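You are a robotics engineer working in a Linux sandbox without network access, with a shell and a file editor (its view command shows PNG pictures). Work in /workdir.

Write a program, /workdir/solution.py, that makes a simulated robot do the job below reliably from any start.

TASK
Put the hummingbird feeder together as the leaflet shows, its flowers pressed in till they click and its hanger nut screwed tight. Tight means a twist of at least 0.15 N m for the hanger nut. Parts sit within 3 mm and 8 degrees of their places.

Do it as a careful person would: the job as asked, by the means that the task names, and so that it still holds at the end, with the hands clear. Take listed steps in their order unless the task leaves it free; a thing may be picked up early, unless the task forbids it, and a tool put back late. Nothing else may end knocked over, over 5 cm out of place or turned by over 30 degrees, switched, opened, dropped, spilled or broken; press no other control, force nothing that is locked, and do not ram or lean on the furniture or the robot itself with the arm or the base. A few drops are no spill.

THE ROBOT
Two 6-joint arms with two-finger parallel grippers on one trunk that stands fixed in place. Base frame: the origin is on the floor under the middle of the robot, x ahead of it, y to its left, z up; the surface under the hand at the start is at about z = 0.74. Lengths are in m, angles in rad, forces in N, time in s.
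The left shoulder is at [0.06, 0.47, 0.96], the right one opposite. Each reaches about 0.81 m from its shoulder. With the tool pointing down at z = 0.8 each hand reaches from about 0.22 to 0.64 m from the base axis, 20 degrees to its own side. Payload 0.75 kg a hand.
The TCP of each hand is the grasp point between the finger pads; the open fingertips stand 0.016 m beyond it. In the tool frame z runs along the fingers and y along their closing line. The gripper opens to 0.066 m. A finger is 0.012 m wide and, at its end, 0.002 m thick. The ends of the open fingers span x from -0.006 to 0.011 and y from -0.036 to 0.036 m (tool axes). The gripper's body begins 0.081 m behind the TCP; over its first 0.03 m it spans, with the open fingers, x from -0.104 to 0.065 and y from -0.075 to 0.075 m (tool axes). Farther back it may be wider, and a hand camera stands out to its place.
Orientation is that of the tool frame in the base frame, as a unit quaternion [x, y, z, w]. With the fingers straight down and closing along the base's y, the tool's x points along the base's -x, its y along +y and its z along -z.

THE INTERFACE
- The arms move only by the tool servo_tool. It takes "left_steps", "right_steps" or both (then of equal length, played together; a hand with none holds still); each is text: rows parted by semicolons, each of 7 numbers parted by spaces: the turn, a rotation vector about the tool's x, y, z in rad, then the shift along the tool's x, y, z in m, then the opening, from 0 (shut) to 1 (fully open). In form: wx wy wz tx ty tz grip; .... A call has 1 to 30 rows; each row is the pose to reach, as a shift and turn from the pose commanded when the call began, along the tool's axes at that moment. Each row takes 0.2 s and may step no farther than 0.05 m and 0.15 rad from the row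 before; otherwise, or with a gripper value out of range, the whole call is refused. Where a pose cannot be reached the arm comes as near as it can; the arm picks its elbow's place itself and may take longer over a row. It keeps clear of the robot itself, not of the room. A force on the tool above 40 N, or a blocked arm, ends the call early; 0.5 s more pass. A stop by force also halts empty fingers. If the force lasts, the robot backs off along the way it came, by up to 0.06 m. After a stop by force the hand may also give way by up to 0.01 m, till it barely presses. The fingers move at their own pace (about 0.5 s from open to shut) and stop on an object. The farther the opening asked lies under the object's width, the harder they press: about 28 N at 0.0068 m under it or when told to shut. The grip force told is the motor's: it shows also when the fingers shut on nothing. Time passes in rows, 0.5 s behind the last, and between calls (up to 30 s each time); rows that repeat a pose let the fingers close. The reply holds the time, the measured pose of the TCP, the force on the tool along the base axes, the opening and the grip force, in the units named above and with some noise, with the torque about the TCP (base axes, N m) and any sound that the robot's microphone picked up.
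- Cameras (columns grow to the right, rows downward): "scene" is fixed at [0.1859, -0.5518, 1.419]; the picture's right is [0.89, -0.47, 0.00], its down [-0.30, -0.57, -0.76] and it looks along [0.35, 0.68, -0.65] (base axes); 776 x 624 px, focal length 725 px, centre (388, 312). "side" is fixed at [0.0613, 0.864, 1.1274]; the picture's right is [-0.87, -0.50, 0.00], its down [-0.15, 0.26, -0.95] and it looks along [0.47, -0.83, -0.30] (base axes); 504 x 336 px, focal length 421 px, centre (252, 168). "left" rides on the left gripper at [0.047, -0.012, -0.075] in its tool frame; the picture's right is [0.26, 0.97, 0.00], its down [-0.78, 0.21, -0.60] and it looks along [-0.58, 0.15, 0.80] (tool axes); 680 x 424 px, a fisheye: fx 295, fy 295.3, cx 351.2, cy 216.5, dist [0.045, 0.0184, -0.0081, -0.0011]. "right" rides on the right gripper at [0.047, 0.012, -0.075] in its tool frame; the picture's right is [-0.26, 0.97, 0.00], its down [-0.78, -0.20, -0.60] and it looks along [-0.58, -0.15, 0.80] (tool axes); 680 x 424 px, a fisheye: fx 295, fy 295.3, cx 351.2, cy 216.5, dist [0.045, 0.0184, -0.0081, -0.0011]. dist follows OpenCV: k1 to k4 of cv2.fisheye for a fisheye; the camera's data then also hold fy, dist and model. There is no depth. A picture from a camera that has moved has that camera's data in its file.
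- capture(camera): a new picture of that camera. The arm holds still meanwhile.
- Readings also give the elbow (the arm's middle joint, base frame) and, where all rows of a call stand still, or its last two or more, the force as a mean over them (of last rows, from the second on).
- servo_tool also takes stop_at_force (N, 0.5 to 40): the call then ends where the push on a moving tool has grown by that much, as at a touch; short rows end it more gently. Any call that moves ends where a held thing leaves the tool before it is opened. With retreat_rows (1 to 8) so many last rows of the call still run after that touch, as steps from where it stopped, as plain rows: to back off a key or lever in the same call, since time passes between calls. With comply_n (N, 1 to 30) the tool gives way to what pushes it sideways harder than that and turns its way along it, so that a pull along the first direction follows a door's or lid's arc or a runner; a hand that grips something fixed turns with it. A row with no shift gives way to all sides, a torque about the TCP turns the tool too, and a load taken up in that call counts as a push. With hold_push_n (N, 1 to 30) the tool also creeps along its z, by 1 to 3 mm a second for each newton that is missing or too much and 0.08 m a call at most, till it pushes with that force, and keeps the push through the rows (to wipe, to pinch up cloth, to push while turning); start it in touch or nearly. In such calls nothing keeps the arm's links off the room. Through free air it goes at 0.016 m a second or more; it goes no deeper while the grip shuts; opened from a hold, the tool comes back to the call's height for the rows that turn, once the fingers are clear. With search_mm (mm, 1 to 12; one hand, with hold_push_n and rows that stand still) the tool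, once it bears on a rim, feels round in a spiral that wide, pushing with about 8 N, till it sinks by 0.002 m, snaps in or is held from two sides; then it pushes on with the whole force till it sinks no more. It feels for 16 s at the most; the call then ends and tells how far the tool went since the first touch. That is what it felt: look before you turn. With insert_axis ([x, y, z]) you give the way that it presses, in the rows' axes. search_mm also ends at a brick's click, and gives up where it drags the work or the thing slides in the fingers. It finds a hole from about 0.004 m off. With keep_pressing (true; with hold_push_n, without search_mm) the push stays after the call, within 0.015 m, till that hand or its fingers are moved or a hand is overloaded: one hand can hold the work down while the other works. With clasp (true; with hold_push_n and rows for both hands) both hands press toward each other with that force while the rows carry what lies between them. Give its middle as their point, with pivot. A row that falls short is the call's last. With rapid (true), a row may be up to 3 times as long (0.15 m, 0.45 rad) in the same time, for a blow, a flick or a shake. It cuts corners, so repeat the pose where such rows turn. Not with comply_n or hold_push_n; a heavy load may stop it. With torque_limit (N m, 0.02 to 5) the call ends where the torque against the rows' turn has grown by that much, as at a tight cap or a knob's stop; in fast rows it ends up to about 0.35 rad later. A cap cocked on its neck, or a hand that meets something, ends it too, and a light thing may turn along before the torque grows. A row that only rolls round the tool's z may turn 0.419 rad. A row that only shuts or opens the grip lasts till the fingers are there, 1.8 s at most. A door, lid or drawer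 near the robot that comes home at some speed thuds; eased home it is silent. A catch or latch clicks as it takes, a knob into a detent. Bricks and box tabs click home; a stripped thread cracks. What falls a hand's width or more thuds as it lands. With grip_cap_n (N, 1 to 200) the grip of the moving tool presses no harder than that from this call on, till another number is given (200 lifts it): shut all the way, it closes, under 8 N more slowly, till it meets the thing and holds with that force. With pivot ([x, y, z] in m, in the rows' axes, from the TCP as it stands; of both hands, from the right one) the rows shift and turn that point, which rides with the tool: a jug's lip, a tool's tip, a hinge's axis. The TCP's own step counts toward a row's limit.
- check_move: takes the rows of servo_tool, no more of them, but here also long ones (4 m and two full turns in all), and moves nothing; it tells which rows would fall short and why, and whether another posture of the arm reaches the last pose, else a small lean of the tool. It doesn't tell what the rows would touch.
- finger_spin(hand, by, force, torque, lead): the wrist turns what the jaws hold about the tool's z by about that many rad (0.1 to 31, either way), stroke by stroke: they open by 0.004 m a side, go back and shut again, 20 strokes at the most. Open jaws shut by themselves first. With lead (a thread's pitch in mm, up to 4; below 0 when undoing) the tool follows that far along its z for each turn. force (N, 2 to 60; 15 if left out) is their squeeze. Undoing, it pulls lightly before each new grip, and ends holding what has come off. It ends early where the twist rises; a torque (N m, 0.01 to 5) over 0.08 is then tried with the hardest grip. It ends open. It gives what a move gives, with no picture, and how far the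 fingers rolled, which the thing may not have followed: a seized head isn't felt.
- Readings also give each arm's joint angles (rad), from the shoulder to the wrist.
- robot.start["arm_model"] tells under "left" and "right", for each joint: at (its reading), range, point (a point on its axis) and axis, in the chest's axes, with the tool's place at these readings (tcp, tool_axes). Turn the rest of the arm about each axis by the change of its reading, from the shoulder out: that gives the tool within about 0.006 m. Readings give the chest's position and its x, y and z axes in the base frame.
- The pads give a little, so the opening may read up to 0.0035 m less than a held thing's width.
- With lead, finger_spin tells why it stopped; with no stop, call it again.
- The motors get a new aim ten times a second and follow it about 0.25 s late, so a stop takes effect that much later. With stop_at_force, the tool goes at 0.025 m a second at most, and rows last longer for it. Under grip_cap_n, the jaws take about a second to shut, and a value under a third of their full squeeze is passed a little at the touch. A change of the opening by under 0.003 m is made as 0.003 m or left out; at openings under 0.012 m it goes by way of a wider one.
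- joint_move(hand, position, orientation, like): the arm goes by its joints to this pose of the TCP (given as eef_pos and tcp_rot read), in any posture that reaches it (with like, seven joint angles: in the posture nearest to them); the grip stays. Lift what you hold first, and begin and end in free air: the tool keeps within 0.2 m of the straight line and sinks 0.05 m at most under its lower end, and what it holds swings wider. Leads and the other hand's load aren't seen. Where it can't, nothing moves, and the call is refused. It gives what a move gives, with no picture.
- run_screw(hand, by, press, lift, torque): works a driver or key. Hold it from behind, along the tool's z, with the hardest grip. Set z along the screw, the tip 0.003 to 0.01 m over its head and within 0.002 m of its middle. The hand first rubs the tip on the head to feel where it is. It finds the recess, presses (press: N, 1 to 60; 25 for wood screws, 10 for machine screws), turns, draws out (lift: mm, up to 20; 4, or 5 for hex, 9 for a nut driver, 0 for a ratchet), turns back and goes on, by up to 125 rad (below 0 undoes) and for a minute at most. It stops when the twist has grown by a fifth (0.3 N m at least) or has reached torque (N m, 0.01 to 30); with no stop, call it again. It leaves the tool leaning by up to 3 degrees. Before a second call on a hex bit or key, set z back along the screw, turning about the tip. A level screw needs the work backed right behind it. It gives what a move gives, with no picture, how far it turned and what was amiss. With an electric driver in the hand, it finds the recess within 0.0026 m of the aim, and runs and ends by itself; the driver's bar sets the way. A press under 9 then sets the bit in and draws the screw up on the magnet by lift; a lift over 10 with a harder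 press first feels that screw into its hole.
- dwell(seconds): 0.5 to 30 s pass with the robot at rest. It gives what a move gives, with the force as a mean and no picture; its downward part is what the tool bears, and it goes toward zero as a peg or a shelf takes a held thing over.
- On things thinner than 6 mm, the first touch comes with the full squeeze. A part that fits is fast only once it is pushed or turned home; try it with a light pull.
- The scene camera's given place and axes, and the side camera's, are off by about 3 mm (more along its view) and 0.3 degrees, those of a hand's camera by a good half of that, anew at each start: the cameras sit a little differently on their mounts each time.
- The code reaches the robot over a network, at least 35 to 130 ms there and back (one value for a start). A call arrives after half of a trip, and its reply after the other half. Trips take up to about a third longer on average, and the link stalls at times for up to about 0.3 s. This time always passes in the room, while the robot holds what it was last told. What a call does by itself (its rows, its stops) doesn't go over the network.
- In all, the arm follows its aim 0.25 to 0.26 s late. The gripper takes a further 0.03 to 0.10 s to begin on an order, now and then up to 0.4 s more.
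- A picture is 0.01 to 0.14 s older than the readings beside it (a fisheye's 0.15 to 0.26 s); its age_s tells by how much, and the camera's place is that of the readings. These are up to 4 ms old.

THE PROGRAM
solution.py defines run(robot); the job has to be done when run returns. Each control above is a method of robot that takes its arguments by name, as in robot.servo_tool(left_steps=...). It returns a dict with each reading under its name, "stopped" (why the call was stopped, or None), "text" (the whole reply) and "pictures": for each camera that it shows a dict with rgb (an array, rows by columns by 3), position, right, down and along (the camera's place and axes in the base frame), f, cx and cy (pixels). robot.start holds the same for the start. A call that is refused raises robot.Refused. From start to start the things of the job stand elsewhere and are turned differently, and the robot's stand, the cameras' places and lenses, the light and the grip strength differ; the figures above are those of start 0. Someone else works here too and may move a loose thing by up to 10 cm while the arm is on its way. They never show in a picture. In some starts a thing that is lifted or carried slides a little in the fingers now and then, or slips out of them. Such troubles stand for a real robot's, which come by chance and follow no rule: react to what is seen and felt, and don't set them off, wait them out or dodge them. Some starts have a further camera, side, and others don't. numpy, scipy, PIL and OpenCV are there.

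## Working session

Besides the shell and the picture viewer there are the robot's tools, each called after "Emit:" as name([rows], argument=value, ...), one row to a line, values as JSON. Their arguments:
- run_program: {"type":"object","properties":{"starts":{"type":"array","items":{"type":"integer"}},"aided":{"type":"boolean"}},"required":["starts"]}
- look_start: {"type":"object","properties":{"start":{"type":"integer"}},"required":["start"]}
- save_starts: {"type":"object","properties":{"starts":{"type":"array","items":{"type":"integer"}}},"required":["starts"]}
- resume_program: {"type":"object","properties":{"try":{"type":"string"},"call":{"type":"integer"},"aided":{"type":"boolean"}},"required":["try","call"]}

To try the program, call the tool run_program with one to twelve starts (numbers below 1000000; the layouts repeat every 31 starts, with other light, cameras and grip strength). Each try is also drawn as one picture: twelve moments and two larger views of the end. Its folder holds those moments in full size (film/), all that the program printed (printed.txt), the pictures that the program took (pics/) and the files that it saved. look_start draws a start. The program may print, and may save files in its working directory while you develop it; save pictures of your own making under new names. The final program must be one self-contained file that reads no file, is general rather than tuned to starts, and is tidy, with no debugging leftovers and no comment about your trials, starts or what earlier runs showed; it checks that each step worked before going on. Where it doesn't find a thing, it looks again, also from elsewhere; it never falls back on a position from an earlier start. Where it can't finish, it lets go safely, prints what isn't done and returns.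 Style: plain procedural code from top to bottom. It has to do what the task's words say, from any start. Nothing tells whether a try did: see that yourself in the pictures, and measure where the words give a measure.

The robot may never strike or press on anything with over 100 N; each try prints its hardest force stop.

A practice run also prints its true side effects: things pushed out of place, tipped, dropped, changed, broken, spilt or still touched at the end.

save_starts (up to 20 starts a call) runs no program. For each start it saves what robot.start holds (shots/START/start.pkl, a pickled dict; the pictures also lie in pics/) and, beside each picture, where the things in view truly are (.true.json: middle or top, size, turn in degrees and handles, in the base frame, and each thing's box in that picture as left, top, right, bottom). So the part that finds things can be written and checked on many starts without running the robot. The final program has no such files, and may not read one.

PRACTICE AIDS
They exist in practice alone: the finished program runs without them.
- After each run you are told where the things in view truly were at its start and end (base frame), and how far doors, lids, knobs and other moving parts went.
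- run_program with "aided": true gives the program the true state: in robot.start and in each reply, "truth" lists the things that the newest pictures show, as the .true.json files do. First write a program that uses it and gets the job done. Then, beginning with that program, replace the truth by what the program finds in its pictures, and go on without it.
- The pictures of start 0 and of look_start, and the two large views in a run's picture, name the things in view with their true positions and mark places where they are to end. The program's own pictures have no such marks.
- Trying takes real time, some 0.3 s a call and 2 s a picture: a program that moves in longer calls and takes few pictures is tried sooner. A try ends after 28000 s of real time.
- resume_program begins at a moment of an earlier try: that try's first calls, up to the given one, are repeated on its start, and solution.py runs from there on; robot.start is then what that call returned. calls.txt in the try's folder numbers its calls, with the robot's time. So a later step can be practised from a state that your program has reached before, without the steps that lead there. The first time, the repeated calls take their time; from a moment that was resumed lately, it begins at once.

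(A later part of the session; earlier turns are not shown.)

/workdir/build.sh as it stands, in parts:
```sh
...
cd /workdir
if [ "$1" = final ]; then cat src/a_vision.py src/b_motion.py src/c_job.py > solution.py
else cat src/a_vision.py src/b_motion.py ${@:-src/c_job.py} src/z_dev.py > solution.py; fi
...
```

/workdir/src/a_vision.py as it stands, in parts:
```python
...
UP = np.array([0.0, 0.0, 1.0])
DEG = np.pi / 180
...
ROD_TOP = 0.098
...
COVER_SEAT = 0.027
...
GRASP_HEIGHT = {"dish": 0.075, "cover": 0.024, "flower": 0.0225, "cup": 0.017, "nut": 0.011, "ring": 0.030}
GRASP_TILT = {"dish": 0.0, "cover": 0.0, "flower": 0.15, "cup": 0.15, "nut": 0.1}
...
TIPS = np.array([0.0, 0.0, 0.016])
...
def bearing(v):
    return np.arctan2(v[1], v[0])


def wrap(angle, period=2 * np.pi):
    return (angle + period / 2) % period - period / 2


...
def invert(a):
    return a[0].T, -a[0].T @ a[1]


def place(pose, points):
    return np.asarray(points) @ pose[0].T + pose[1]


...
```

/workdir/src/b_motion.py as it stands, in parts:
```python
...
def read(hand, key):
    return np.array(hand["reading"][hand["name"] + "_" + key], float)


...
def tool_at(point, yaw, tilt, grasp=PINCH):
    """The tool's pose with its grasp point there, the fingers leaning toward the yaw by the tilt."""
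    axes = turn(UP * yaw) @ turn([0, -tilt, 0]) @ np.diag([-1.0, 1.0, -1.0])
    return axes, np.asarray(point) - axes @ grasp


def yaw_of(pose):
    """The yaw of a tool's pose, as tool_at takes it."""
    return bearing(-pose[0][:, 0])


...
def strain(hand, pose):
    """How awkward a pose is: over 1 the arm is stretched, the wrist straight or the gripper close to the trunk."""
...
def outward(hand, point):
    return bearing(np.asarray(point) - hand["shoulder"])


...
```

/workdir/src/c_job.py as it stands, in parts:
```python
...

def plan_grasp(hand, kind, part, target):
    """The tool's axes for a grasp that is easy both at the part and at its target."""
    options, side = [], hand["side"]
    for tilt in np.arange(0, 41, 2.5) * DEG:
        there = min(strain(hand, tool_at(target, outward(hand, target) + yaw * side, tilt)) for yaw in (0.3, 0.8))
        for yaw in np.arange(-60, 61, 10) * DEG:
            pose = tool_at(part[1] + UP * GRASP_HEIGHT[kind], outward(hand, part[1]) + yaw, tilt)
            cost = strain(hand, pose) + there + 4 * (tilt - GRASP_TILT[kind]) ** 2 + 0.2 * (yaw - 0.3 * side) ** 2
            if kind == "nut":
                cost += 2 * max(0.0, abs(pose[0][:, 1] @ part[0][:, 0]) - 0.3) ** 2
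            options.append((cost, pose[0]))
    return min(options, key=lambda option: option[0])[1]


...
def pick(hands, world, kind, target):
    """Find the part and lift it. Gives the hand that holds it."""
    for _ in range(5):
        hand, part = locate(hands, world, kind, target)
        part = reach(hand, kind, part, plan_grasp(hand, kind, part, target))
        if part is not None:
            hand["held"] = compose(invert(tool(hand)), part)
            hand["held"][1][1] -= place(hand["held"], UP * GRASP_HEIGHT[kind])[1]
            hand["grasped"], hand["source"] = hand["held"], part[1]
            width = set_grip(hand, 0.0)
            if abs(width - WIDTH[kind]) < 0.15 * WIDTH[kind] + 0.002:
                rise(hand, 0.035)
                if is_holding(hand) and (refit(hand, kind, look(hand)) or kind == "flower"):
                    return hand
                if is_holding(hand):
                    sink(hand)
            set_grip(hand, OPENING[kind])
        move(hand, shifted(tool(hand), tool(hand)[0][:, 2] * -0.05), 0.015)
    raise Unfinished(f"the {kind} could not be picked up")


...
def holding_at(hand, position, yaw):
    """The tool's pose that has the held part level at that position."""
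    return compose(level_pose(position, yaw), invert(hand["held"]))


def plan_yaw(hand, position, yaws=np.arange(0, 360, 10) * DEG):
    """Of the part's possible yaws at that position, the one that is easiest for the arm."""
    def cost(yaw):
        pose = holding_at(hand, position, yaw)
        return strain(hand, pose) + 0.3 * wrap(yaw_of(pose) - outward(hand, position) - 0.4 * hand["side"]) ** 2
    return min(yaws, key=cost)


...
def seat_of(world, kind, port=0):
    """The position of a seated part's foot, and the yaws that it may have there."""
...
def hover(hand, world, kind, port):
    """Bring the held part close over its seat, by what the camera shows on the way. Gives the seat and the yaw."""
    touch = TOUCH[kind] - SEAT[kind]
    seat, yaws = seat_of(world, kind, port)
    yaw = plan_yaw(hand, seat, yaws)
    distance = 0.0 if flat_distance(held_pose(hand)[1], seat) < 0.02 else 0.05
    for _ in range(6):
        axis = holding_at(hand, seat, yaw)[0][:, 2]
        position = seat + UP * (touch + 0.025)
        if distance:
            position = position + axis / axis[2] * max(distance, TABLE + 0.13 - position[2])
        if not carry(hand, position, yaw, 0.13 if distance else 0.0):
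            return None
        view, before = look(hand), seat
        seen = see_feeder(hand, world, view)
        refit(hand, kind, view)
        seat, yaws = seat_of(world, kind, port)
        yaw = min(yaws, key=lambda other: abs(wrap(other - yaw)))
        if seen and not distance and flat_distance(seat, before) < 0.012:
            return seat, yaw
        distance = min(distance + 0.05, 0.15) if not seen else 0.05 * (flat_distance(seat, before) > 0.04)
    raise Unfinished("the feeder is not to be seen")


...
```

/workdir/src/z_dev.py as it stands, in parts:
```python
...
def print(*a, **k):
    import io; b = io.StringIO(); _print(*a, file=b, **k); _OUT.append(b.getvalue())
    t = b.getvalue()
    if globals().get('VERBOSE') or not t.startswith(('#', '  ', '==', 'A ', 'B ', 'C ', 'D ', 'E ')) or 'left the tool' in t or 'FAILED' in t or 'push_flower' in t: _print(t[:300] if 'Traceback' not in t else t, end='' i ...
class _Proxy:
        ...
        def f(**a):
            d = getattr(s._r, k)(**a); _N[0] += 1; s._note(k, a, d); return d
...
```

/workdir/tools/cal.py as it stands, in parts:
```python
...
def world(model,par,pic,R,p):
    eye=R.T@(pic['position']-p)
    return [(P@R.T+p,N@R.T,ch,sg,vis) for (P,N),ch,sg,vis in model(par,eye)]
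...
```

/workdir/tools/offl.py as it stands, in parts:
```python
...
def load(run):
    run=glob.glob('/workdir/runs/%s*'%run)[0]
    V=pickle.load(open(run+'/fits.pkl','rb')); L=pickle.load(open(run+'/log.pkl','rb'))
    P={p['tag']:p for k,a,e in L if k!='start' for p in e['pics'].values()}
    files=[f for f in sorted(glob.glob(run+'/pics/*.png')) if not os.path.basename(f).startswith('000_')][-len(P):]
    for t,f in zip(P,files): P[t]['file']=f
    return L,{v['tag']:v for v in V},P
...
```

```bash
cd /workdir; cat src/a_vision.py
```

```text
"""Assemble the hummingbird feeder: cover, five flowers, ant moat cup, hanger nut.

The arms' readings are some degrees off, so every part is measured in pictures by
fitting its outline, and each hand is steered by what a hand camera sees.
Lengths are in m and angles in rad. A pose is (rotation matrix, position); a part's
origin lies on its axis, at its foot.
"""
import time

import cv2
import numpy as np
from scipy.ndimage import gaussian_filter1d
from scipy.spatial.transform import Rotation

UP = np.array([0.0, 0.0, 1.0])
DEG = np.pi / 180
FIFTH = 2 * np.pi / 5

# The table, and the height at which the hands cross it.
TABLE = 0.74
TABLE_X = (0.17, 0.80)
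TABLE_Y = (-0.50, 0.62)
CLEAR = 0.92

# The sizes of the parts.
ROD_TOP = 0.098
PORT_RADIUS = 0.0548
PORT_TOP = 0.0142
SLOT_PITCH = 0.047
SLOT_FLOOR = 0.009
FLOWER_TOP = 0.024
NUT_RADIUS = 0.0129
NUT_BODY = 0.016
RADIUS = {"dish": 0.079, "cover": 0.103, "holder": 0.122, "cup": 0.025, "nut": 0.016, "flower": 0.013}
YAW_PERIOD = {"cover": FIFTH, "flower": FIFTH, "nut": np.pi}

# The cover's height on the dish. Over the cover: where a part is seated, and where it touches if it misses.
COVER_SEAT = 0.027
SEAT = {"flower": 0.006, "cup": 0.030, "nut": 0.064}
TOUCH = {"flower": PORT_TOP, "cup": ROD_TOP - COVER_SEAT, "nut": ROD_TOP - COVER_SEAT}

# How the parts are gripped, and the twist that tightens the nut (N m).
GRASP_HEIGHT = {"dish": 0.075, "cover": 0.024, "flower": 0.0225, "cup": 0.017, "nut": 0.011, "ring": 0.030}
GRASP_TILT = {"dish": 0.0, "cover": 0.0, "flower": 0.15, "cup": 0.15, "nut": 0.1}
OPEN = 0.066
OPENING = {"dish": OPEN, "cover": OPEN, "flower": 0.042, "cup": OPEN, "nut": 0.06, "ring": 0.042}
WIDTH = {"dish": 0.005, "cover": 0.030, "flower": 0.023, "cup": 0.047, "nut": 0.026}
TWIST = 0.29

# The arms: half the friction's dead band in the three big joints, points of the tool, a row that stands still.
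DEAD_BAND = np.array([0.003, 0.011, 0.005])
PINCH = np.array([0.003, 0.0, 0.009])
TIPS = np.array([0.0, 0.0, 0.016])
STILL = np.zeros(6)


class Unfinished(Exception):
    """A step of the job could not be done."""


# ---------------------------------------------------------------- geometry

def unit(v):
    return v / np.linalg.norm(v, axis=-1, keepdims=True)


def turn(vector):
    return Rotation.from_rotvec(vector).as_matrix()


def turn_vector(matrix):
    return Rotation.from_matrix(matrix).as_rotvec()


def heading(angle):
    angle = np.asarray(angle, float)
    return np.stack([np.cos(angle), np.sin(angle), 0 * angle], -1)


def bearing(v):
    return np.arctan2(v[1], v[0])


def wrap(angle, period=2 * np.pi):
    return (angle + period / 2) % period - period / 2


def level_pose(position, yaw=0.0):
    return turn(UP * yaw), np.array(position, float)


def compose(a, b):
    return a[0] @ b[0], a[0] @ b[1] + a[1]


def invert(a):
    return a[0].T, -a[0].T @ a[1]


def place(pose, points):
    return np.asarray(points) @ pose[0].T + pose[1]


def flat_distance(a, b):
    return np.linalg.norm((np.asarray(a) - b)[..., :2], axis=-1)


def lean(a, b=UP):
    return np.arccos(np.clip(a @ b, -1, 1))


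def level_grid(x_range, y_range, z, step):
    return np.stack(np.meshgrid(np.arange(*x_range, step), np.arange(*y_range, step), [z]), -1).reshape(-1, 3)


def crossing(eyes, points):
    """Where the lines of sight from the eyes through the points meet."""
    across = [np.eye(3) - np.outer(sight, sight) for sight in unit(np.array(points) - eyes)]
    return np.linalg.solve(sum(across), sum(a @ eye for a, eye in zip(across, eyes)))


# ---------------------------------------------------------------- pictures

def camera_pose(picture):
    axes = np.stack([picture["right"], picture["down"], picture["along"]], 1)
    return Rotation.from_matrix(axes).as_matrix(), np.array(picture["position"], float)


def make_view(picture):
    """Colour channels relative to the grey of the table, with the camera's data."""
    rgb = picture["rgb"].astype(np.float32)
    top = rgb.max(2)
    grey = (top - rgb.min(2) < 0.3 * top) & (top > 70)
    rgb /= np.median(rgb[grey], axis=0) if grey.sum() > 1000 else 150.0
    r, g, b = cv2.split(rgb)
    smooth = cv2.GaussianBlur(rgb, (0, 0), 1.2)
    dark = cv2.morphologyEx(np.uint8(smooth.max(2) < 0.4), cv2.MORPH_OPEN, np.ones((7, 7), np.uint8))
    count, labels, stats, _ = cv2.connectedComponentsWithStats(dark)
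    robot_parts = np.isin(labels, [i for i in range(1, count) if stats[i, cv2.CC_STAT_AREA] > 2500])
    axes, eye = camera_pose(picture)
    return {
        "axes": axes,
        "eye": eye,
        "focal": np.array([picture["f"], picture.get("fy", picture["f"])]),
        "centre": np.array([picture["cx"], picture["cy"]]),
        "dist": picture.get("dist"),
        "hidden": cv2.dilate(np.float32(robot_parts), np.ones((7, 7), np.uint8)),
        "light": (r + g + b) / 3,
        "r": r,
        "red": r - g,
        "warm": r - b,
        "yellow": g - b,
        "petal": g - 0.35 * r - 0.65 * b,
        "rgb": rgb,
    }


def pixels(view, points):
    q = (points - view["eye"]) @ view["axes"]
    if view["dist"] is None:
        return q[..., :2] / np.maximum(q[..., 2:], 1e-3) * view["focal"] + view["centre"]
    radius = np.hypot(q[..., 0], q[..., 1]) + 1e-12
    angle = np.minimum(np.arctan2(radius, q[..., 2]), 1.5)
    bent = angle * np.polyval([*view["dist"][::-1], 1.0], angle ** 2)
    return q[..., :2] * (bent / radius)[..., None] * view["focal"] + view["centre"]


def sample(image, uv, outside=0.0):
    flat = np.clip(uv, -10, 5000).astype(np.float32).reshape(-1, 2)
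    padded = np.resize(flat, (-(-len(flat) // 1024), 1024, 2))
    values = cv2.remap(image, padded, None, cv2.INTER_LINEAR, borderValue=float(outside))
    return values.ravel()[:len(flat)].reshape(uv.shape[:-1])


def colour_mask(view, colour):
    """1 where a pixel has the colour, 0 where not."""
    if "is_" + colour not in view:
        r, g, b = cv2.split(cv2.GaussianBlur(view["rgb"], (0, 0), 0.8))
        if colour == "red":
            mask = (r - g > 0.1 * r + 0.03) & (g - b < 0.3 * (r - g))
        elif colour == "yellow":
            mask = (g - b > 0.5 * g + 0.03) & (g > 0.68 * r)
        else:
            mask = (r - b > 0.22 * r + 0.03) & (g - b > 0.6 * (r - g)) & (r > 0.95 * g)
        view["is_" + colour] = np.float32(mask)
    return view["is_" + colour]


# ---------------------------------------------------------------- outlines of the parts

def circle(radius, z, count, centre=(0.0, 0.0)):
    out = heading((np.arange(count) + 0.5) * 2 * np.pi / count)
    return out * radius + [centre[0], centre[1], z], np.cross(UP, out), out


def segment(a, b, count):
    a, b = np.array(a, float), np.array(b, float)
    return a + (b - a) * (np.arange(count)[:, None] + 0.5) / count, np.tile(unit(b - a), (count, 1))


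def crease(points, tangents, outward, eye, keep=None):
    """Points of a sharp edge with the direction across it, as seen from the eye."""
    across = unit(np.cross(tangents, points - eye))
    across *= np.where((across * outward).sum(1) < 0, -1, 1)[:, None]
    return (points, across) if keep is None else (points[keep], across[keep])


def rim(radius, z, count, eye, side=0, centre=(0.0, 0.0)):
    """A round edge: all of it (side 0), the half that faces the eye (1) or the far half (-1)."""
    points, tangents, out = circle(radius, z, count, centre)
    return crease(points, tangents, out, eye, side * (unit(eye - points) * out).sum(1) >= 0.03 * abs(side))


def tube(points, tangents, radius, eye):
    """Both flanks of a round bar."""
    sight = points - eye
    sight -= tangents * (sight * tangents).sum(1, keepdims=True)
    sine = np.minimum(radius / np.linalg.norm(sight, axis=1, keepdims=True), 0.99)
    side = unit(np.cross(tangents, sight)) * np.sqrt(1 - sine ** 2)
    across = np.vstack([side - unit(sight) * sine, -side - unit(sight) * sine])
    return np.vstack([points, points]) + radius * across, across


def petal_radius(angle):
    return 0.01192 + 0.00159 * np.cos(5 * angle)


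def unhidden(edges, eye, is_solid):
    """Those points of the edges past which the eye sees the background and not the part itself."""
    points, across = (np.vstack(part) for part in zip(*edges))
    past = (points + across * 0.0007)[:, None] + unit(points - eye)[:, None] * np.linspace(-0.045, 0.045, 91)[:, None]
    clear = ~is_solid(*np.moveaxis(past, -1, 0)).any(1)
    return points[clear], across[clear]


def in_flower(x, y, z):
    flare = np.clip((z - 0.018) / 0.0043, 0, 1)
    width = 0.00865 + (petal_radius(np.arctan2(y, x)) - 0.00865) * flare
    return (z > 0) & (z < FLOWER_TOP) & (np.hypot(x, y) < np.where(z < 0.0094, 0.0035, width))


def in_nut(x, y, z):
    width = np.interp(z, [NUT_BODY, 0.02, 0.023, 0.024], [NUT_RADIUS, 0.004, 0.004, 0])
    body = (z > NUT_BODY - 0.001) & (np.hypot(x, y) < width)
    return body | (np.hypot(np.hypot(x, z - 0.037) - 0.014, y) < 0.0018)


def flower_outline(eye, with_stem):
    angle = np.arange(50) * FIFTH / 10
    points = heading(angle) * petal_radius(angle)[:, None] + UP * FLOWER_TOP
    tangents = unit(np.roll(points, -1, 0) - np.roll(points, 1, 0))
    out = np.cross(tangents, UP)
    points[((eye - points) * out).sum(1) > 0, 2] -= 0.0017
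    edges = [crease(points, tangents, out, eye), rim(0.00865, 0.0094, 28, eye),
             tube(*segment(UP * 0.0105, UP * 0.017, 4), 0.00865, eye)]
    if with_stem:
        edges += [rim(0.003, 0.0, 14, eye), tube(*segment(UP * 0.001, UP * 0.008, 5), 0.004, eye)]
    return [(unhidden(edges, eye, in_flower), "petal", 1), (rim(0.00135, 0.0169, 8, eye), "light", -1)]


def nut_outline(eye):
    """From above the brass flank mirrors the table, so that only the shoulder shows an edge."""
    angle = np.linspace(-0.9, np.pi + 0.9, 26)
    out = np.stack([np.cos(angle), 0 * angle, np.sin(angle)], 1)
    edges = [tube(out * 0.014 + UP * 0.037, np.cross([0, 1.0, 0], out), 0.0017, eye)]
    if lean(unit(eye)) < 0.6:
        edges += [rim(NUT_RADIUS, NUT_BODY, 60, eye)]
    else:
        edges += [rim(NUT_RADIUS, NUT_BODY, 40, eye, -1), rim(NUT_RADIUS, 0.0, 40, eye, 1),
                  tube(*segment(UP * 0.002, UP * 0.012, 5), NUT_RADIUS, eye)]
    return [(unhidden(edges, eye, in_nut), "yellow", 1)]


def cover_outline(eye):
    edges = [(tube(*circle(0.1003, 0.0075, 60)[:2], 0.0022, eye), "red", 1),
             (rim(0.0839, 0.0086, 60, eye, -1), "red", 1)]
    for k in range(5):
        out = heading((k + 0.5) * FIFTH)
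        edges += [(rim(0.00436, 0.0119, 12, eye, 0, heading(k * FIFTH) * PORT_RADIUS), "red", -1),
                  (tube(*segment(out * 0.087 + UP * 0.0074, out * 0.096 + UP * 0.0074, 4), 0.0019, eye), "red", 1)]
    return edges


def dish_outline(eye):
    tip = crease(*circle(0.0018, ROD_TOP, 12), eye)
    far = (tip[0] * eye)[:, :2].sum(1) < -0.7 * 0.0018 * np.linalg.norm(eye[:2])
    return [(rim(0.0785, 0.0341, 90, eye), "light", 1), (rim(0.0522, -0.0005, 40, eye), "light", -1),
            (tube(*segment(UP * 0.04, UP * 0.094, 18), 0.0026, eye), "warm", 1),
            ((tip[0][far], tip[1][far]), "warm", 1)]


def cup_outline(eye):
    return [(rim(0.0245, 0.026, 40, eye, -1), "red", 1), (rim(0.0219, 0.026, 40, eye), "r", -1),
            (rim(0.0233, 0.0033, 40, eye, 1), "red", 1),
            (tube(*segment(UP * 0.006, UP * 0.014, 3), 0.0237, eye), "red", 1),
            (tube(*segment(UP * 0.015, UP * 0.024, 3), 0.0242, eye), "red", 1),
            (rim(0.00784, 0.028, 16, eye), "r", 1), (rim(0.00322, 0.028, 10, eye), "r", -1)]


def holder_outline(eye):
    edges = []
    for axis, half, count in ((heading(0), 0.025, 10), (heading(np.pi / 2), 0.119, 36)):
        for out in (axis, -axis):
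            middle, along = out * (0.144 - half), np.cross(UP, out) * half
            foot, top = (crease(*segment(middle - along + UP * z, middle + along + UP * z, count), out, eye)
                         for z in (0.0, 0.018))
            facing = (eye - middle) @ out
            edges.append((foot if facing > 0 else top, "warm", 1))
            if facing > 0.03:
                edges.append((top, "r", 1))
    return edges


def fingers_outline(eye):
    corners = np.array([[-0.02046, 0.0382, -0.04], [-0.0016, 0.0331, 0.0132],
                        [0.00905, 0.03585, 0.0138], [0.0144, 0.04625, -0.012]])
    edges = []
    for side in (1, -1):
        a, b, c, d = corners * [1, side, 1]
        edges += [(crease(*segment(a, b, 24), [0, -side, 0], eye), "light", -1),
                  (crease(*segment(c, d, 16), [0, side, 1], eye), "light", -1)]
    return edges


def outline(kind, eye):
    """The edges of a part in its own frame: (points, across), channel, and 1 if the channel falls across them."""
    if kind in ("flower", "free flower"):
        return flower_outline(eye, with_stem=kind == "free flower")
    return {"nut": nut_outline, "cover": cover_outline, "dish": dish_outline, "cup": cup_outline,
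            "holder": holder_outline, "fingers": fingers_outline}[kind](eye)


# ---------------------------------------------------------------- fitting outlines to pictures

def measure_edges(view, kind, pose, window):
    """For the outline's points in view: where they are, and how many pixels off the picture has the edge."""
    edges = outline(kind, place(invert(pose), view["eye"]))
    points = place(pose, np.vstack([e[0][0] for e in edges]))
    across = np.vstack([e[0][1] for e in edges]) @ pose[0].T
    scale = np.linalg.norm(points - view["eye"], axis=1) / view["focal"][0]
    uv = pixels(view, points)
    step = pixels(view, points + across * scale[:, None]) - uv
    steps = np.arange(-window - 2, window + 2.01, 0.5)
    lines = uv[:, None] + steps[:, None] * step[:, None]
    bundle = lines + np.array([-1, 0, 1])[:, None, None, None] * (step[:, ::-1] * [1, -1])[:, None]
    profile = np.zeros(lines.shape[:2])
    first = 0
    for (part, _), channel, sign in edges:
        if len(part):
            rows = slice(first, first + len(part))
            profile[rows] = -sign * sample(view[channel], bundle[:, rows]).mean(0)
            first += len(part)
    slope = 2 * gaussian_filter1d(profile, 1.2, axis=1, order=1, mode="nearest")
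    hidden = sample(view["hidden"], lines + 2 * np.sign(lines - view["centre"]), 1.0) > 0.1
    slope[hidden] = 0
    i = np.arange(len(points))
    k = np.argmax((slope * np.exp(-0.35 * (steps / window) ** 2))[:, 3:-3], 1) + 3
    for _ in range(2):
        k = k + (slope[i, k + 1] > slope[i, k]) - 1 * (slope[i, k - 1] > slope[i, k])
    a, b, c = slope[i, k - 1], slope[i, k], slope[i, k + 1]
    offset = steps[k] + 0.5 * np.clip(0.5 * (a - c) / np.minimum(a - 2 * b + c, -1e-9), -1, 1)
    shown = ~hidden[:, len(steps) // 2]
    found = shown & (b > 0.02) & (a > 0) & (c > 0)
    return points, across / scale[:, None], offset, found, shown


def fit(view, kind, guess, slack, windows=(10, 6, 4, 3, 2, 2), pivot=None):
    """Fit a part's outline, starting at the guess.

    slack tells how far off the guess may be: tilt, yaw, sideways, height. The tilt is about the pivot.
    Gives the pose, the change that led to it, the share of the outline that agrees and the share in view.
    """
    pivot = guess[1] if pivot is None else pivot
    prior = np.diag(1 / np.array(slack, float)[[0, 0, 1, 2, 2, 3]] ** 2)
    change, pose = np.zeros(6), guess
    for window in windows:
        points, across, offset, found, shown = measure_edges(view, kind, pose, window)
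        rows = np.column_stack([np.cross(points - pivot, across)[:, :2],
                                np.cross(points - pose[1], across) @ pose[0][:, 2], across])[found]
        step = np.zeros(6)
        for spread in max(0.5, window / 4) * np.array([4, 3, 2, 1.5, 1, 1, 1]):
            weighted = rows.T / (1 + ((offset[found] - rows @ step) / spread) ** 2) / max(0.7, window / 4) ** 2
            step = np.linalg.solve(weighted @ rows + prior, weighted @ offset[found] - prior @ change)
        change += step
        tilt = turn([change[0], change[1], 0])
        pose = tilt @ guess[0] @ turn(UP * change[2]), pivot + tilt @ (guess[1] + change[3:] - pivot)
    agree = (abs(offset[found] - rows @ step) < max(1.0, window / 3)).sum()
    return {"pose": pose, "guess": guess, "change": change, "shown": shown.mean(), "votes": agree - 0.3 * shown.sum(),
            "score": agree / (shown.sum() + 0.25 * (~shown).sum() + 5)}


def fit_any_yaw(view, kind, guess, slack, windows=(16, 10, 6, 4, 3, 2, 2), pivot=None):
    period = YAW_PERIOD.get(kind)
    yaws = [0.0] if period is None else np.arange(6) * period / 6
    starts = [(guess[0] @ turn(UP * yaw), guess[1]) for yaw in yaws]
    fits = [fit(view, kind, start, slack, windows, pivot) for start in starts]
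    return max(fits, key=lambda result: result["votes"])


def search_pattern(kind):
    """The part's colour, points that should show it, points around that shouldn't, and the grid step."""
    if kind == "cover":
        inner = np.vstack([circle(r, 0.012, n)[0] for r, n in ((0.03, 6), (0.075, 14))])
        return "red", inner, circle(0.118, 0.005, 16)[0], 0.008
    if kind == "cup":
        inner = np.vstack([circle(0.019, z, 8)[0] for z in (0.008, 0.026)])
        return "red", inner, circle(0.04, 0.014, 14)[0], 0.004
    if kind == "nut":
        inner = np.vstack([circle(0.009, z, 6)[0] for z in (0.004, 0.013)])
        return "brass", inner, np.vstack([circle(r, 0.006, 10)[0] for r in (0.024, 0.034)]), 0.003
    if kind == "flower":
        return "yellow", circle(0.006, 0.009, 8)[0], circle(0.024, 0.009, 10)[0], 0.003
    if kind == "dish":
        around = np.vstack([circle(r, z, 6)[0] for r, z in ((0.016, 0.05), (0.016, 0.08), (0.035, 0.02))])
        return "brass", segment(UP * 0.037, UP * 0.095, 10)[0], around, 0.002
    x = np.linspace(-0.108, 0.108, 7)
    inner = [[u, v, 0.018] for u in x for v in (-0.016, 0.016)]
    sides = [[u, v, 0.009] for u in x for v in (-0.048, 0.048)]
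    ends = [[u, v, 0.009] for u in (-0.14, 0.14) for v in (-0.015, 0, 0.015)]
    return "brass", np.array(inner), np.array(sides + ends), 0.008


def candidates(view, kind, z, near, within, avoid):
    """Level poses at height z at which the picture has a patch of the part's colour and size."""
    colour, inner, around, step = search_pattern(kind)
    mask = colour_mask(view, colour)
    grid = level_grid(TABLE_X, TABLE_Y, z, step)
    grid = grid[flat_distance(grid, near) < within]
    for centre, radius in avoid:
        grid = grid[flat_distance(grid, centre) > radius]
    close = cv2.dilate(mask, np.ones((25, 25) if kind in ("cover", "holder") else (5, 5), np.uint8))
    grid = grid[sample(close, pixels(view, grid + UP * inner[:, 2].mean())) > 0]
    if not len(grid):
        return []
    likely = np.where(view["hidden"] > 0, np.float32(0.3), mask)
    yaws = np.arange(0, 180, 10) * DEG if kind == "holder" else [0.0]
    scores = np.array([sample(likely, pixels(view, grid[:, None] + inner @ turn(UP * yaw).T), 0.3).mean(1)
                       - sample(likely, pixels(view, grid[:, None] + around @ turn(UP * yaw).T), 0.3).mean(1)
                       for yaw in yaws])
    best, poses = scores.max(0), []
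    while len(poses) < 5 and best.max() > 0.3:
        i = np.argmax(best)
        poses.append(level_pose(grid[i], yaws[np.argmax(scores[:, i])]))
        best[flat_distance(grid, grid[i]) < min(RADIUS[kind], 0.04)] = -1
    return sorted(poses, key=lambda pose: flat_distance(pose[1], near)) if kind == "flower" else poses


def search_windows(view, kind, position):
    size = RADIUS[kind] * view["focal"][0] / np.linalg.norm(position - view["eye"])
    return np.maximum(2, np.round(min(0.3 * size, 20) * np.array([1, 0.7, 0.45, 0.3, 0.2, 0.1, 0.1])))


def is_sane(result, doubt):
    return (np.hypot(*result["change"][:2]) < 2.5 * doubt[0] + 0.02 and abs(result["change"][5]) < 3 * doubt[1] + 0.008
            and result["shown"] > 0.3)


def find(view, kind, z, doubt, near=np.zeros(3), within=2.0, avoid=()):
    """The best fit of a part that stands level at height z, or None. doubt: the camera's tilt and height error."""
    best = None
    for guess in candidates(view, kind, z, near, within, avoid):
        slack = (doubt[0], 0.3, 0.03, doubt[1])
        result = fit_any_yaw(view, kind, guess, slack, search_windows(view, kind, guess[1]), view.get("pivot"))
        if is_sane(result, doubt) and (best is None or result["score"] > best["score"]):
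            best = result
        if best is not None and best["score"] > 0.75:
            break
    return best if best is not None and best["score"] > 0.45 else None
```

```bash
cd /workdir; cat tools/rodtip.py; cat tools/port.py; cat tools/ov.py; ls runs | tail -20
```

```text
# rod tip in the tool frame at the end of each flower lowering
import sys,pickle,glob,re,numpy as np
from scipy.spatial.transform import Rotation as R
np.set_printoptions(precision=0,suppress=True,linewidth=220)
runs=sorted(sum([glob.glob('runs/%s*'%r) for r in sys.argv[1:]],[])); rows=[]
for run in runs:
    L=pickle.load(open(run+'/log.pkl','rb')); tilt={'left':np.zeros(3),'right':np.zeros(3)}
    for l in open(run+'/dev.txt'):
        m=re.match(r'#\d+ locate cover (\w+) .* tilt \[(.*)\]',l)
        if m: tilt[m.group(1)]=np.radians([*map(float,m.group(2).split()),0])
        m=re.match(r'#(\d+) +(?:lowered flower|VAR \w|LOOK    end) (\w+)',l)
        if not m: continue
        i=int(m.group(1))
        while L[i][0]!='servo_tool': i-=1
        k,a,e=L[i]; h='left' if 'left_steps' in a else 'right'; p=np.array(e[h+'_eef_pos']); T=e['truth']
        sh=np.array([.06,.47*(1 if h=='left' else -1),.96]); el=np.array(e[h+'_elbow'])-sh; A=R.from_rotvec([0,0,np.arctan2(el[1],el[0])]).as_matrix()
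        M=R.from_rotvec(A@tilt[h]).as_matrix()@R.from_quat(e[h+'_tcp_rot']).as_matrix()
        c=[t for t in T if t['name']=='feeder cover'][0]; f=min([t for t in T if t['name']=='flower port'],key=lambda t:np.linalg.norm(np.array(t['centre'])-p))
        pinch=np.array([*f['centre'][:2],f['foot_top_z'][0]+.0225]); q=(np.array([*c['centre'][:2],.838])-pinch)@M+[.003,0,.009]
        rows.append((run[5:],i,h[0],q*1e3,f['foot_top_z'][0]*1e3,np.degrees(np.arccos(-M[2,2]))))
rows.sort(key=lambda r:r[3][2])
for r in rows:
    if r[3][2]<-38 and r[3][0]>0 and abs(r[3][1])<32: print('%-12s %3d %s rod %s foot %.0f tilt %.0f'%r)
print(len(rows))
# held flower relative to its nearest port (truth), call by call: port.py run from to
import sys,pickle,glob,numpy as np
from scipy.spatial.transform import Rotation as R
np.set_printoptions(precision=1,suppress=True,linewidth=220)
L=pickle.load(open(glob.glob('runs/%s*'%sys.argv[1])[0]+'/log.pkl','rb'))
for i in range(int(sys.argv[2]),int(sys.argv[3])+1):
    k,a,e=L[i]
    if k!='servo_tool': print(i,k); continue
    h='left' if 'left_steps' in a else 'right'; p=np.array(e[h+'_eef_pos']); T=e.get('truth') or []
    sh=np.array([.06,.47*(1 if h=='left' else -1),.96]); el=np.array(e[h+'_elbow'])-sh; b=np.arctan2(el[1],el[0]); A=R.from_rotvec([0,0,b]).as_matrix()
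    c=[t for t in T if t['name']=='feeder cover']; f=sorted([t for t in T if t['name']=='flower port'],key=lambda t:np.linalg.norm(np.array(t['centre'])-p))
    s=''
    if c and f:
        c,f=c[0],f[0]; an=np.radians(c['yaw']-18+72*np.arange(5)); P=np.array(c['centre'])+.0548*np.stack([np.cos(an),np.sin(an),0*an],1)
        q=P[np.argmin(np.linalg.norm(P-f['centre'],axis=1))]; d=(np.array(f['centre'])-q)@A
        s='fl %s foot %.0f tilt %d cover %s yaw %d tilt %d'%(d[:2]*1e3,f['foot_top_z'][0]*1e3,f['tilt'],np.array(c['centre'][:2])*1e3,c['yaw'],c['tilt'])
    print(i,h[0],'tcp',p@A*1e3,'F',np.array(e[h+'_contact_force'])@A,'w%.1f'%(e[h+'_gripper_width']*1e3),s,{x:v for x,v in a.items() if 'steps' not in x and x!='insert_axis'})
# ov.py run out cols scale crop|- tag-prefixes...   draws fits over the run's pictures
import sys,glob,pickle,cv2,numpy as np,os
run=glob.glob('/workdir/runs/%s*'%sys.argv[1])[0]; out,cols,scale,crop=sys.argv[2],int(sys.argv[3]),float(sys.argv[4]),sys.argv[5]
V=pickle.load(open(run+'/fits.pkl','rb')); files=sorted(glob.glob(run+'/pics/*.png')); L=pickle.load(open(run+'/log.pkl','rb'))
tags=[p['tag'] for k,a,e in L if k!='start' for p in e['pics'].values()]
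files=[f for f in files if not os.path.basename(f).startswith('000_')][-len(tags):]
F=dict(zip(tags,files)); ims=[]
want=[int(w) for w in sys.argv[6:]]
for t in tags:
    if want and int(t[:3]) not in want: continue
    im=cv2.imread(F[t]); x0,y0,x1,y1=(0,0,im.shape[1],im.shape[0]) if crop=='-' else map(int,crop.split(','))
    im=cv2.resize(im[y0:y1,x0:x1],None,fx=scale,fy=scale,interpolation=cv2.INTER_CUBIC if scale>1 else cv2.INTER_AREA); txt=t
    for v in V:
        if v['tag']!=t: continue
        for f in v['fits'].values():
            txt+=' %s %.2f'%(f['kind'],f['score'])
            for uv,ok,sh in zip(f['uv'],f['ok'],f['shown']):
                p=(uv-[x0,y0]+.5)*scale-.5
                if sh and abs(p).max()<5000: cv2.circle(im,tuple(int(x) for x in np.round(p*16)),16,(0,255,0) if ok else (255,0,0),-1,cv2.LINE_AA,4)
    cv2.putText(im,txt,(3,14),0,0.45,(255,0,255),1); ims.append(im)
H=max(i.shape[0] for i in ims);W=max(i.shape[1] for i in ims)
ims=[cv2.copyMakeBorder(i,0,H-i.shape[0],0,W-i.shape[1],0) for i in ims]
while len(ims)%cols: ims.append(np.zeros_like(ims[0]))
cv2.imwrite(out,np.vstack([np.hstack(ims[i:i+cols]) for i in range(0,len(ims),cols)])); print(tags if not want else '')
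031_start2
032_start2
033_start6
033_start7
033_start8
033_start9
034_start8
035_start10
035_start11
035_start12
035_start13
035_start14
035_start15
035_start16
035_start17
036_start18
036_start19
037_start17
038_start18
039_start18
```

```bash
cd /workdir; cat > tools/rodtip2.py <<'E'
# rod tip in the tool frame at given calls: rodtip2.py run calls...
import sys,pickle,glob,re,numpy as np
from scipy.spatial.transform import Rotation as R
np.set_printoptions(precision=0,suppress=True,linewidth=220)
run=glob.glob('runs/%s*'%sys.argv[1])[0]
L=pickle.load(open(run+'/log.pkl','rb')); tilt={'left':np.zeros(3),'right':np.zeros(3)}
for l in open(run+'/dev.txt'):
    m=re.match(r'#\d+ locate cover (\w+) .* tilt \[(.*)\]',l)
    if m: tilt[m.group(1)]=np.radians([*map(float,m.group(2).split()),0])
print({k:np.degrees(v) for k,v in tilt.items()})
for i in map(int,sys.argv[2:]):
    while L[i][0]!='servo_tool': i-=1
    k,a,e=L[i]; h='left' if 'left_steps' in a else 'right'; p=np.array(e[h+'_eef_pos']); T=e['truth']
    sh=np.array([.06,.47*(1 if h=='left' else -1),.96]); el=np.array(e[h+'_elbow'])-sh; A=R.from_rotvec([0,0,np.arctan2(el[1],el[0])]).as_matrix()
    M=R.from_rotvec(A@tilt[h]).as_matrix()@R.from_quat(e[h+'_tcp_rot']).as_matrix()
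    c=[t for t in T if t['name']=='feeder cover'][0]; f=min([t for t in T if t['name']=='flower port'],key=lambda t:np.linalg.norm(np.array(t['centre'])-p))
    pinch=np.array([*f['centre'][:2],f['foot_top_z'][0]+.0225]); q=(np.array([*c['centre'][:2],.838])-pinch)@M+[.003,0,.009]
    q2=(np.array([*c['centre'][:2],.838])-p)@M
    print(i,h[0],'rod',q*1e3,'by tcp',q2*1e3,'foot %.0f tilt %.0f'%(f['foot_top_z'][0]*1e3,np.degrees(np.arccos(-M[2,2]))),'tcp',p*1e3,'F',np.array(e[h+'_contact_force']),'w%.1f'%(e[h+'_gripper_width']*1e3))
E
python3 tools/rodtip2.py 036_start18 189 200 214; python3 tools/rodtip2.py 039 157 172 182 195 209; python3 tools/rodtip2.py 038 231 250 270 295; python3 tools/rodtip.py 033 035 036 | head -30
```

```text
{'left': array([ 3., -2.,  0.]), 'right': array([-2.,  2.,  0.])}
189 l rod [ 19.  39. -40.] by tcp [ 27.  30. -45.] foot 780 tilt 29 tcp [365. 125. 811.] F [-0.  2.  6.] w23.0
200 l rod [ 20.  37. -42.] by tcp [ 29.  28. -47.] foot 779 tilt 29 tcp [365. 128. 811.] F [ 3. -1.  5.] w23.0
214 l rod [ 20.  33. -42.] by tcp [ 30.  25. -46.] foot 779 tilt 29 tcp [350. 132. 812.] F [ 1. -1.  6.] w23.0
{'left': array([ 3., -2.,  0.]), 'right': array([-2.,  2.,  0.])}
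157 l rod [ 20.  36. -39.] by tcp [ 28.  27. -46.] foot 782 tilt 29 tcp [365. 129. 812.] F [0. 0. 6.] w22.2
172 l rod [ 19.  37. -39.] by tcp [ 28.  27. -45.] foot 782 tilt 29 tcp [364. 129. 812.] F [0. 1. 5.] w22.2
182 l rod [ 19.  37. -39.] by tcp [ 28.  27. -46.] foot 782 tilt 29 tcp [365. 128. 812.] F [ 1. -1.  5.] w21.8
195 l rod [ 20.  38. -40.] by tcp [ 28.  28. -46.] foot 782 tilt 29 tcp [365. 127. 812.] F [ 3. -2.  6.] w21.8
209 l rod [ 20.  34. -37.] by tcp [ 28.  25. -46.] foot 784 tilt 29 tcp [353. 130. 812.] F [ 0. -0.  5.] w21.5
{'left': array([ 3., -2.,  0.]), 'right': array([-2.,  2.,  0.])}
231 l rod [  8.  44. -44.] by tcp [ 16.  37. -51.] foot 773 tilt 31 tcp [351. 140. 803.] F [-2.  3.  7.] w23.0
250 l rod [ 14.  43. -31.] by tcp [ 22.  37. -39.] foot 787 tilt 31 tcp [344. 147. 816.] F [ 1. -2.  3.] w22.6
270 l rod [ 10.  40. -36.] by tcp [ 18.  35. -43.] foot 781 tilt 31 tcp [339. 150. 811.] F [-3.  8.  1.] w22.6
295 l rod [  7.  44. -44.] by tcp [ 16.  39. -51.] foot 773 tilt 31 tcp [338. 154. 803.] F [-1. -1.  7.] w22.6
035_start15  118 r rod [ 33.  14. -52.] foot 772 tilt 24
035_start13  118 r rod [ 34.   3. -52.] foot 773 tilt 25
036_start19  128 r rod [ 37.   1. -52.] foot 773 tilt 23
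033_start8   145 l rod [ 39. -12. -49.] foot 773 tilt 20
035_start11  194 l rod [ 31. -26. -49.] foot 772 tilt 22
035_start10  151 r rod [ 39.  16. -48.] foot 772 tilt 18
035_start13  105 r rod [ 38.   2. -47.] foot 779 tilt 25
035_start14  131 r rod [ 42. -13. -47.] foot 772 tilt 16
035_start12  113 r rod [ 42. -15. -47.] foot 772 tilt 15
035_start15  149 r rod [ 42.  17. -46.] foot 772 tilt 15
033_start9   112 r rod [ 43.  10. -46.] foot 773 tilt 15
035_start16  127 r rod [ 41. -18. -46.] foot 773 tilt 15
033_start6   109 r rod [ 40. -26. -44.] foot 772 tilt 13
035_start17  129 r rod [ 46.   4. -43.] foot 780 tilt 18
035_start17  115 r rod [ 48.   4. -42.] foot 781 tilt 18
91
```

```bash
cd /workdir; sed -n 1,200p runs/036_start18/dev.txt | cut -c1-220 | sed -n 18,75p
```

```text
#114  refit flower w22.2 True d[-0.5 -0.4  0.1] rot[-0.5  0.1 -3.3] sc 0.77 / cover 
#117  refit flower w22.2 True d[-0.4 -0.5  0. ] rot[-0.7  0.1 -3.9] sc 0.61 / cover 0.75
#119  refit flower w22.2 True d[-0.7  0.1  0.1] rot[-0.2  0.  -1.5] sc 0.66 / cover 0.66
#119  hover est [ 1.6  0.2 31. ] tilt 0.8 true [ 1.3 -1.2 30. ] tilt 5 ERR flower [0.4 1.4 1. ]
#127  lowered flower True end [-0.1  1.2  0.4]
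   [128 servo_tool] heard: snap
#135 locate flower left [379.7 -64.2 747.8] sc 0.84 0.20 true [375. -69. 749.] tilt0 lift 1.5 tilt [ 2.6 -1.7]
#146  reach flower tilt 20 [3.8 0.9 9. ] sc 0.53
#149  refit flower w21.8 True d[ 1.1  0.5 -0.7] rot[-0.3  0.1 -0.7] sc 0.73 / cover 
#152  refit flower w21.8 True d[ 1.3  0.5 -0.7] rot[-0.4  0.  -1.1] sc 0.70 / cover 0.72
#154  refit flower w21.8 True d[ 1.2  0.5 -0.7] rot[-0.7  0.1 -2. ] sc 0.77 / cover 0.63
#154  hover est [-0.7 -4.7 30. ] tilt 1.1 true [-0.8 -5.3 31. ] tilt 0 ERR flower [ 0.1  0.6 -1. ]
#159  lowered flower True end [ 0.1  1.2 -0.5]
   [160 servo_tool] heard: snap
#167 locate flower left [ 379.6 -109.7  746.2] sc 0.82 true [ 377. -115.  749.] tilt0 lift 1.5 tilt [ 1.4 -1.3]
#175  reach flower tilt 28 [ 3.5 -0.1  9.2] sc 0.61
#178  refit flower w23.0 True d[ 0.2 -0.2 -0. ] rot[ 0.2 -0.   0.3] sc 0.66 / cover 
#181  refit flower w23.0 True d[ 0.4 -0.2 -0.1] rot[0.2 0.  0.2] sc 0.75 / cover 0.73
#183  refit flower w23.0 True d[ 0.5 -0.3 -0.1] rot[0.2 0.  0. ] sc 0.69 / cover 0.57
#183  hover est [-1.5  2.3 32.6] tilt 0.3 true [-1.3  2.  32. ] tilt 2 ERR flower [-0.2  0.3  0.6]
#189  lowered flower False end [ 1.1 -0.   8.1]
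#194  refit flower w23.0 True d[ 0.5 -0.3 -0.1] rot[ 0.   0.  -0.3] sc 0.70 / cover 0.55
#194  hover est [ 0.6 -1.8 33.7] tilt 0.3 true [-0.3 -2.1 33. ] tilt 2 ERR flower [0.9 0.3 0.7]
#200  lowered flower False end [-0.1  2.1  7.7]
   [201 servo_tool] the left tool went since the first touch: [-0.0096, -0.0039, -0.0007]
#207  refit flower w23.0 True d[ 1.1 -0.4 -0.4] rot[0.5 0.1 0.8] sc 0.70 / cover 0.58
#209  refit flower w23.0 True d[ 1.3 -0.4 -0.5] rot[-1.4  0.1 -2.7] sc 0.71 / cover 0.57
#209  hover est [ 4.5  0.3 35. ] tilt 0.1 true [ 1.3 -0.7 33. ] tilt 6 ERR flower [3.2 1.  2. ]
#214  lowered flower False end [ 1.1 -0.1  8.5]
   [215 servo_tool] the left tool went since the first touch: [-0.0012, 0.0043, -0.0069] | stopped in row 5 (left hand): it sank and bears again, or is held from two sides; the commanded pose is now the measured one
#223 locate cover left [287.2 134.6 767. ] sc 0.81 true [285. 127. 767.] tilt0 lift 2.9 tilt [ 2.9 -1.5]
   seated? flower 0 False 0.23
#226 locate cover right [284.2 132.3 767. ] sc 0.80 true [285. 127. 767.] tilt0 lift -2.3 tilt [-1.6  1.7]
   seated? flower 0 False 0.31
#228 locate flower right [ 376.  -160.3  746.3] sc 0.16 0.91 0.22 true [ 378. -162.  749.] tilt0 lift -2.3 tilt [-1.6  1.7]
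#239  reach flower tilt 28 [ 2.  -0.2  8.1] sc 0.58 0.13 0.17
#242  refit flower w22.6 True d[ 1.1 -0.4 -0.7] rot[-0.2  0.  -0.3] sc 0.68 / cover 
#245  refit flower w22.6 True d[ 1.3 -0.4 -0.7] rot[-0.4  0.1 -0.6] sc 0.70 / cover 0.65
#247  refit flower w22.6 True d[ 1.2 -0.4 -0.6] rot[-0.2  0.1 -0.2] sc 0.61 / cover 0.44
#247  hover est [ 0.4 -2.5 30.2] tilt 0.4 true [ 2. -1. 30.] tilt 1 ERR flower [-1.5 -1.4  0.2]
#254  lowered flower False end [2.3 0.5 6.5]
#259  refit flower w22.6 True d[ 1.3 -0.3 -0.6] rot[-0.1  0.   0. ] sc 0.59 / cover 0.49
#259  hover est [ 3.3  0.2 35.6] tilt 0.3 true [ 3.7  2.1 35. ] tilt 0 ERR flower [-0.4 -1.9  0.6]
#267  lowered flower False end [3.  0.2 6.3]
   [268 servo_tool] the right tool went since the first touch: [0.0003, -0.0012, -0.0079] | heard: snap | stopped in row 5 (right hand): it sank and bears again, or is held from two sides; the commanded pose is now the m
#275 locate flower right [ 378.1 -208.3  742.3] sc 0.05 0.91 true [ 380. -210.  749.] tilt0 lift -6.6 tilt [-1.7  1.4]
#283  reach flower tilt 0 [ 2.3 -0.4  8.5] sc 0.69
#286  refit flower w21.8 True d[-1.  -0.3 -0.2] rot[-0.   0.  -0.3] sc 0.57 / cover 
   [288 servo_tool] right hand out of reach, approached as far as the arm can: row 14 (row 14: the arm is stretched; short by 0.004 m and 0.017 rad)
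#289  refit flower w21.8 True d[ 1.   1.1 -3.3] rot[-3.7  1.9 -3.1] sc 0.61 / cover 0.77
#291  refit flower w21.8 True d[ 1.1  1.1 -3.3] rot[-4.3  2.5 -3.2] sc 0.72 / cover 0.61
#291  hover est [ 3.3 -3.7 41.8] tilt 0.2 true [ 3.8 -4.6 38. ] tilt 5 ERR flower [-0.6  0.8  3.8]
#294  lowered flower False end [1.9 0.5 9.5]
#299  refit flower w21.5 True d[-1.6 -0.4 -0.1] rot[ 0.  -0.  -0.2] sc 0.73 / cover 0.63
#299  hover est [ 3.6  2.7 29.3] tilt 4.7 true [ 1.1  1.6 29. ] tilt 5 ERR flower [2.5 1.1 0.3]
   [301 servo_tool] right hand out of reach, approached as far as the arm can: row 1 (row 1: joint 2 at its end (1 is at the shoulder); short by 0.008 m and 0.017 rad)
   [303 servo_tool] right hand out of reach, approached as far as the arm can: row 1 (row 1: joint 2 at its end (1 is at the shoulder); short by 0.009 m and 0.017 rad)
   [305 servo_tool] right hand out of reach, approached as far as the arm can: row 1 (row 1: joint 2 at its end (1 is at the shoulder); short by 0.013 m and 0.017 rad)
```

```bash
cd /workdir; cp -r src src_036; python3 - <<'E'
import re
p='src/c_job.py'; s=open(p).read()
s=s.replace('''def plan_grasp(hand, kind, part, target):
    """The tool's axes for a grasp that is easy both at the part and at its target."""
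    options, side = [], hand["side"]
    for tilt in np.arange(0, 41, 2.5) * DEG:
        there = min(strain(hand, tool_at(target, outward(hand, target) + yaw * side, tilt)) for yaw in (0.3, 0.8))
        for yaw in np.arange(-60, 61, 10) * DEG:
            pose = tool_at(part[1] + UP * GRASP_HEIGHT[kind], outward(hand, part[1]) + yaw, tilt)
            cost = strain(hand, pose) + there + 4 * (tilt - GRASP_TILT[kind]) ** 2 + 0.2 * (yaw - 0.3 * side) ** 2
''','''def effort(hand, pose, rod=None):
    """How hard it is to put a part down in that pose of the tool, and to keep the fingers off a rod's tip."""
    cost = strain(hand, pose) + 0.3 * wrap(yaw_of(pose) - outward(hand, pose[1]) - 0.4 * hand["side"]) ** 2
    if rod is None:
        return cost
    x, y, z = place(invert(pose), rod)
    finger = np.array([0.009, 0.0, 0.019]) + np.array([0.21, 0.36, 0.4]) * (TIPS[2] - z)
    gap = np.linalg.norm(np.maximum(0.0, [x, -x, abs(y)] - finger))
    return cost + (max(0.0, 0.011 - gap) / 0.005) ** 2


def rod_beside(world, kind):
    """The rod's tip, if it stands beside that part's seat."""
    return world["cover"][1] + UP * (ROD_TOP - COVER_SEAT) if kind == "flower" else None


def plan_grasp(hand, world, kind, part, target):
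    """The tool's axes for a grasp that is easy both at the part and at its target."""
    options, side, rod = [], hand["side"], rod_beside(world, kind)
    for tilt in np.arange(0, 41, 2.5) * DEG:
        there = min(strain(hand, tool_at(target, outward(hand, target) + yaw * side, tilt)) for yaw in (0.3, 0.8))
        for yaw in np.arange(-60, 61, 10) * DEG:
            pose = tool_at(part[1] + UP * GRASP_HEIGHT[kind], outward(hand, part[1]) + yaw, tilt)
            if kind == "flower":
                yaws = seat_of(world, kind)[1] + yaw_of(pose) - bearing(part[0][:, 0])
                there = min(effort(hand, tool_at(target, other, tilt), rod) for other in yaws)
            cost = strain(hand, pose) + there + 4 * (tilt - GRASP_TILT[kind]) ** 2 + 0.2 * (yaw - 0.3 * side) ** 2
''')
s=s.replace("plan_grasp(hand, kind, part, target))","plan_grasp(hand, world, kind, part, target))")
s=s.replace('''def plan_yaw(hand, position, yaws=np.arange(0, 360, 10) * DEG):
    """Of the part's possible yaws at that position, the one that is easiest for the arm."""
    def cost(yaw):
        pose = holding_at(hand, position, yaw)
        return strain(hand, pose) + 0.3 * wrap(yaw_of(pose) - outward(hand, position) - 0.4 * hand["side"]) ** 2
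    return min(yaws, key=cost)
''','''def plan_yaw(hand, position, yaws=np.arange(0, 360, 10) * DEG, rod=None):
    """Of the part's possible yaws at that position, the one that is easiest for the arm."""
    return min(yaws, key=lambda yaw: effort(hand, holding_at(hand, position, yaw), rod))
''')
s=s.replace("    yaw = plan_yaw(hand, seat, yaws)\n","    yaw = plan_yaw(hand, seat, yaws, rod_beside(world, kind))\n")
open(p,'w').write(s)
E
ls shots/18 shots/18/pics; python3 -c "
import json;print(json.load(open('shots/18/pics/000_scene.true.json')))" | cut -c1-900; sed -n 1,30p tools/grips.py
```

```text
shots/18:
pics
start.pkl

shots/18/pics:
000_left.json
000_left.png
000_left.true.json
000_right.json
000_right.png
000_right.true.json
000_scene.json
000_scene.png
000_scene.true.json
000_side.json
000_side.png
000_side.true.json
{'time_s': 0.0, 'things': [{'name': 'feeder dish', 'centre': [0.524, 0.061, 0.789], 'size': [0.157, 0.157, 0.098], 'yaw': -78.0, 'tilt': 0, 'foot_top_z': [0.74, 0.838], 'box': [370, 303, 493, 396]}, {'name': 'feeder cover', 'centre': [0.464, 0.345, 0.755], 'size': [0.205, 0.205, 0.03], 'yaw': -109.0, 'tilt': 0, 'foot_top_z': [0.74, 0.77], 'box': [233, 450, 435, 600]}, {'name': 'ant moat cup', 'centre': [0.581, -0.11, 0.754], 'size': [0.049, 0.049, 0.028], 'yaw': -105.0, 'tilt': 0, 'foot_top_z': [0.74, 0.768], 'box': [442, 276, 475, 306]}, {'name': 'flower port', 'centre': [0.375, -0.024, 0.761], 'size': [0.025, 0.025, 0.024], 'yaw': -88.0, 'tilt': 0, 'foot_top_z': [0.749, 0.773], 'box': [557, 347, 578, 367]}, {'name': 'flower port', 'centre': [0.377, -0.071, 0.761], 'size': [0.025, 0.025, 0.024], 'yaw': -88.0, 'tilt': 0, 'foot_top_z': [0.749, 0.773], 'box': [571, 330, 592, 349]}, {'name'
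# flower grips: petal phase against closing line, width, true tilt after lift
import sys,glob,pickle,numpy as np
from scipy.spatial.transform import Rotation as R
rows=[]
for pat in sys.argv[1:]:
  for run in sorted(glob.glob('/workdir/runs/%s*'%pat)):
    L=pickle.load(open(run+'/log.pkl','rb'))
    for i,(k,a,e) in enumerate(L):
        for h in ('left','right'):
            if k=='servo_tool' and h+'_steps' in a and 0.017<e[h+'_gripper_width']<0.0245 and a[h+'_steps'].split()[-1].startswith('0.000') and e[h+'_eef_pos'][2]<0.795:
                prev=[x[2] for x in L[:i] if h+'_gripper_width' in x[2]][-1]
                if prev[h+'_gripper_width']<0.03: continue
                p=np.array(e[h+'_eef_pos']); Q=R.from_quat(e[h+'_tcp_rot']).as_matrix()
                def fl(x): return min([t for t in x[2].get('truth',[]) if t['name']=='flower port'],key=lambda t:np.linalg.norm((np.array(t['centre'])-p)[:2]))
                b=fl([x for x in L[:i] if x[0]=='capture'][-1]); n=[x for x in L[i:] if x[0]=='capture'][0]; c=fl(n)
                V={v['tag']:v for v in pickle.load(open(run+'/fits.pkl','rb'))}
                tag=list([x for x in L[:i] if x[0]=='capture'][-1][2]['pics'].values())[0]['tag']
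                f=max(V[tag]['fits'].values(),key=lambda f:f['score']); yaw=np.degrees(np.arctan2(f['pose'][0][1,0],f['pose'][0][0,0]))
                ph=(np.degrees(np.arctan2(Q[1,1],Q[0,1]))-yaw+18)%36-18
                rows.append((abs(ph),'%s #%d phase %5.1f tooltilt %2.0f w %.1f true tilt %d dyaw %d'%(run[-10:],i,ph,np.degrees(np.arccos(-Q[2,2])),e[h+'_gripper_width']*1e3,c['tilt'],c['yaw']-b['yaw'])))
for r in sorted(rows): print(r[1])
```

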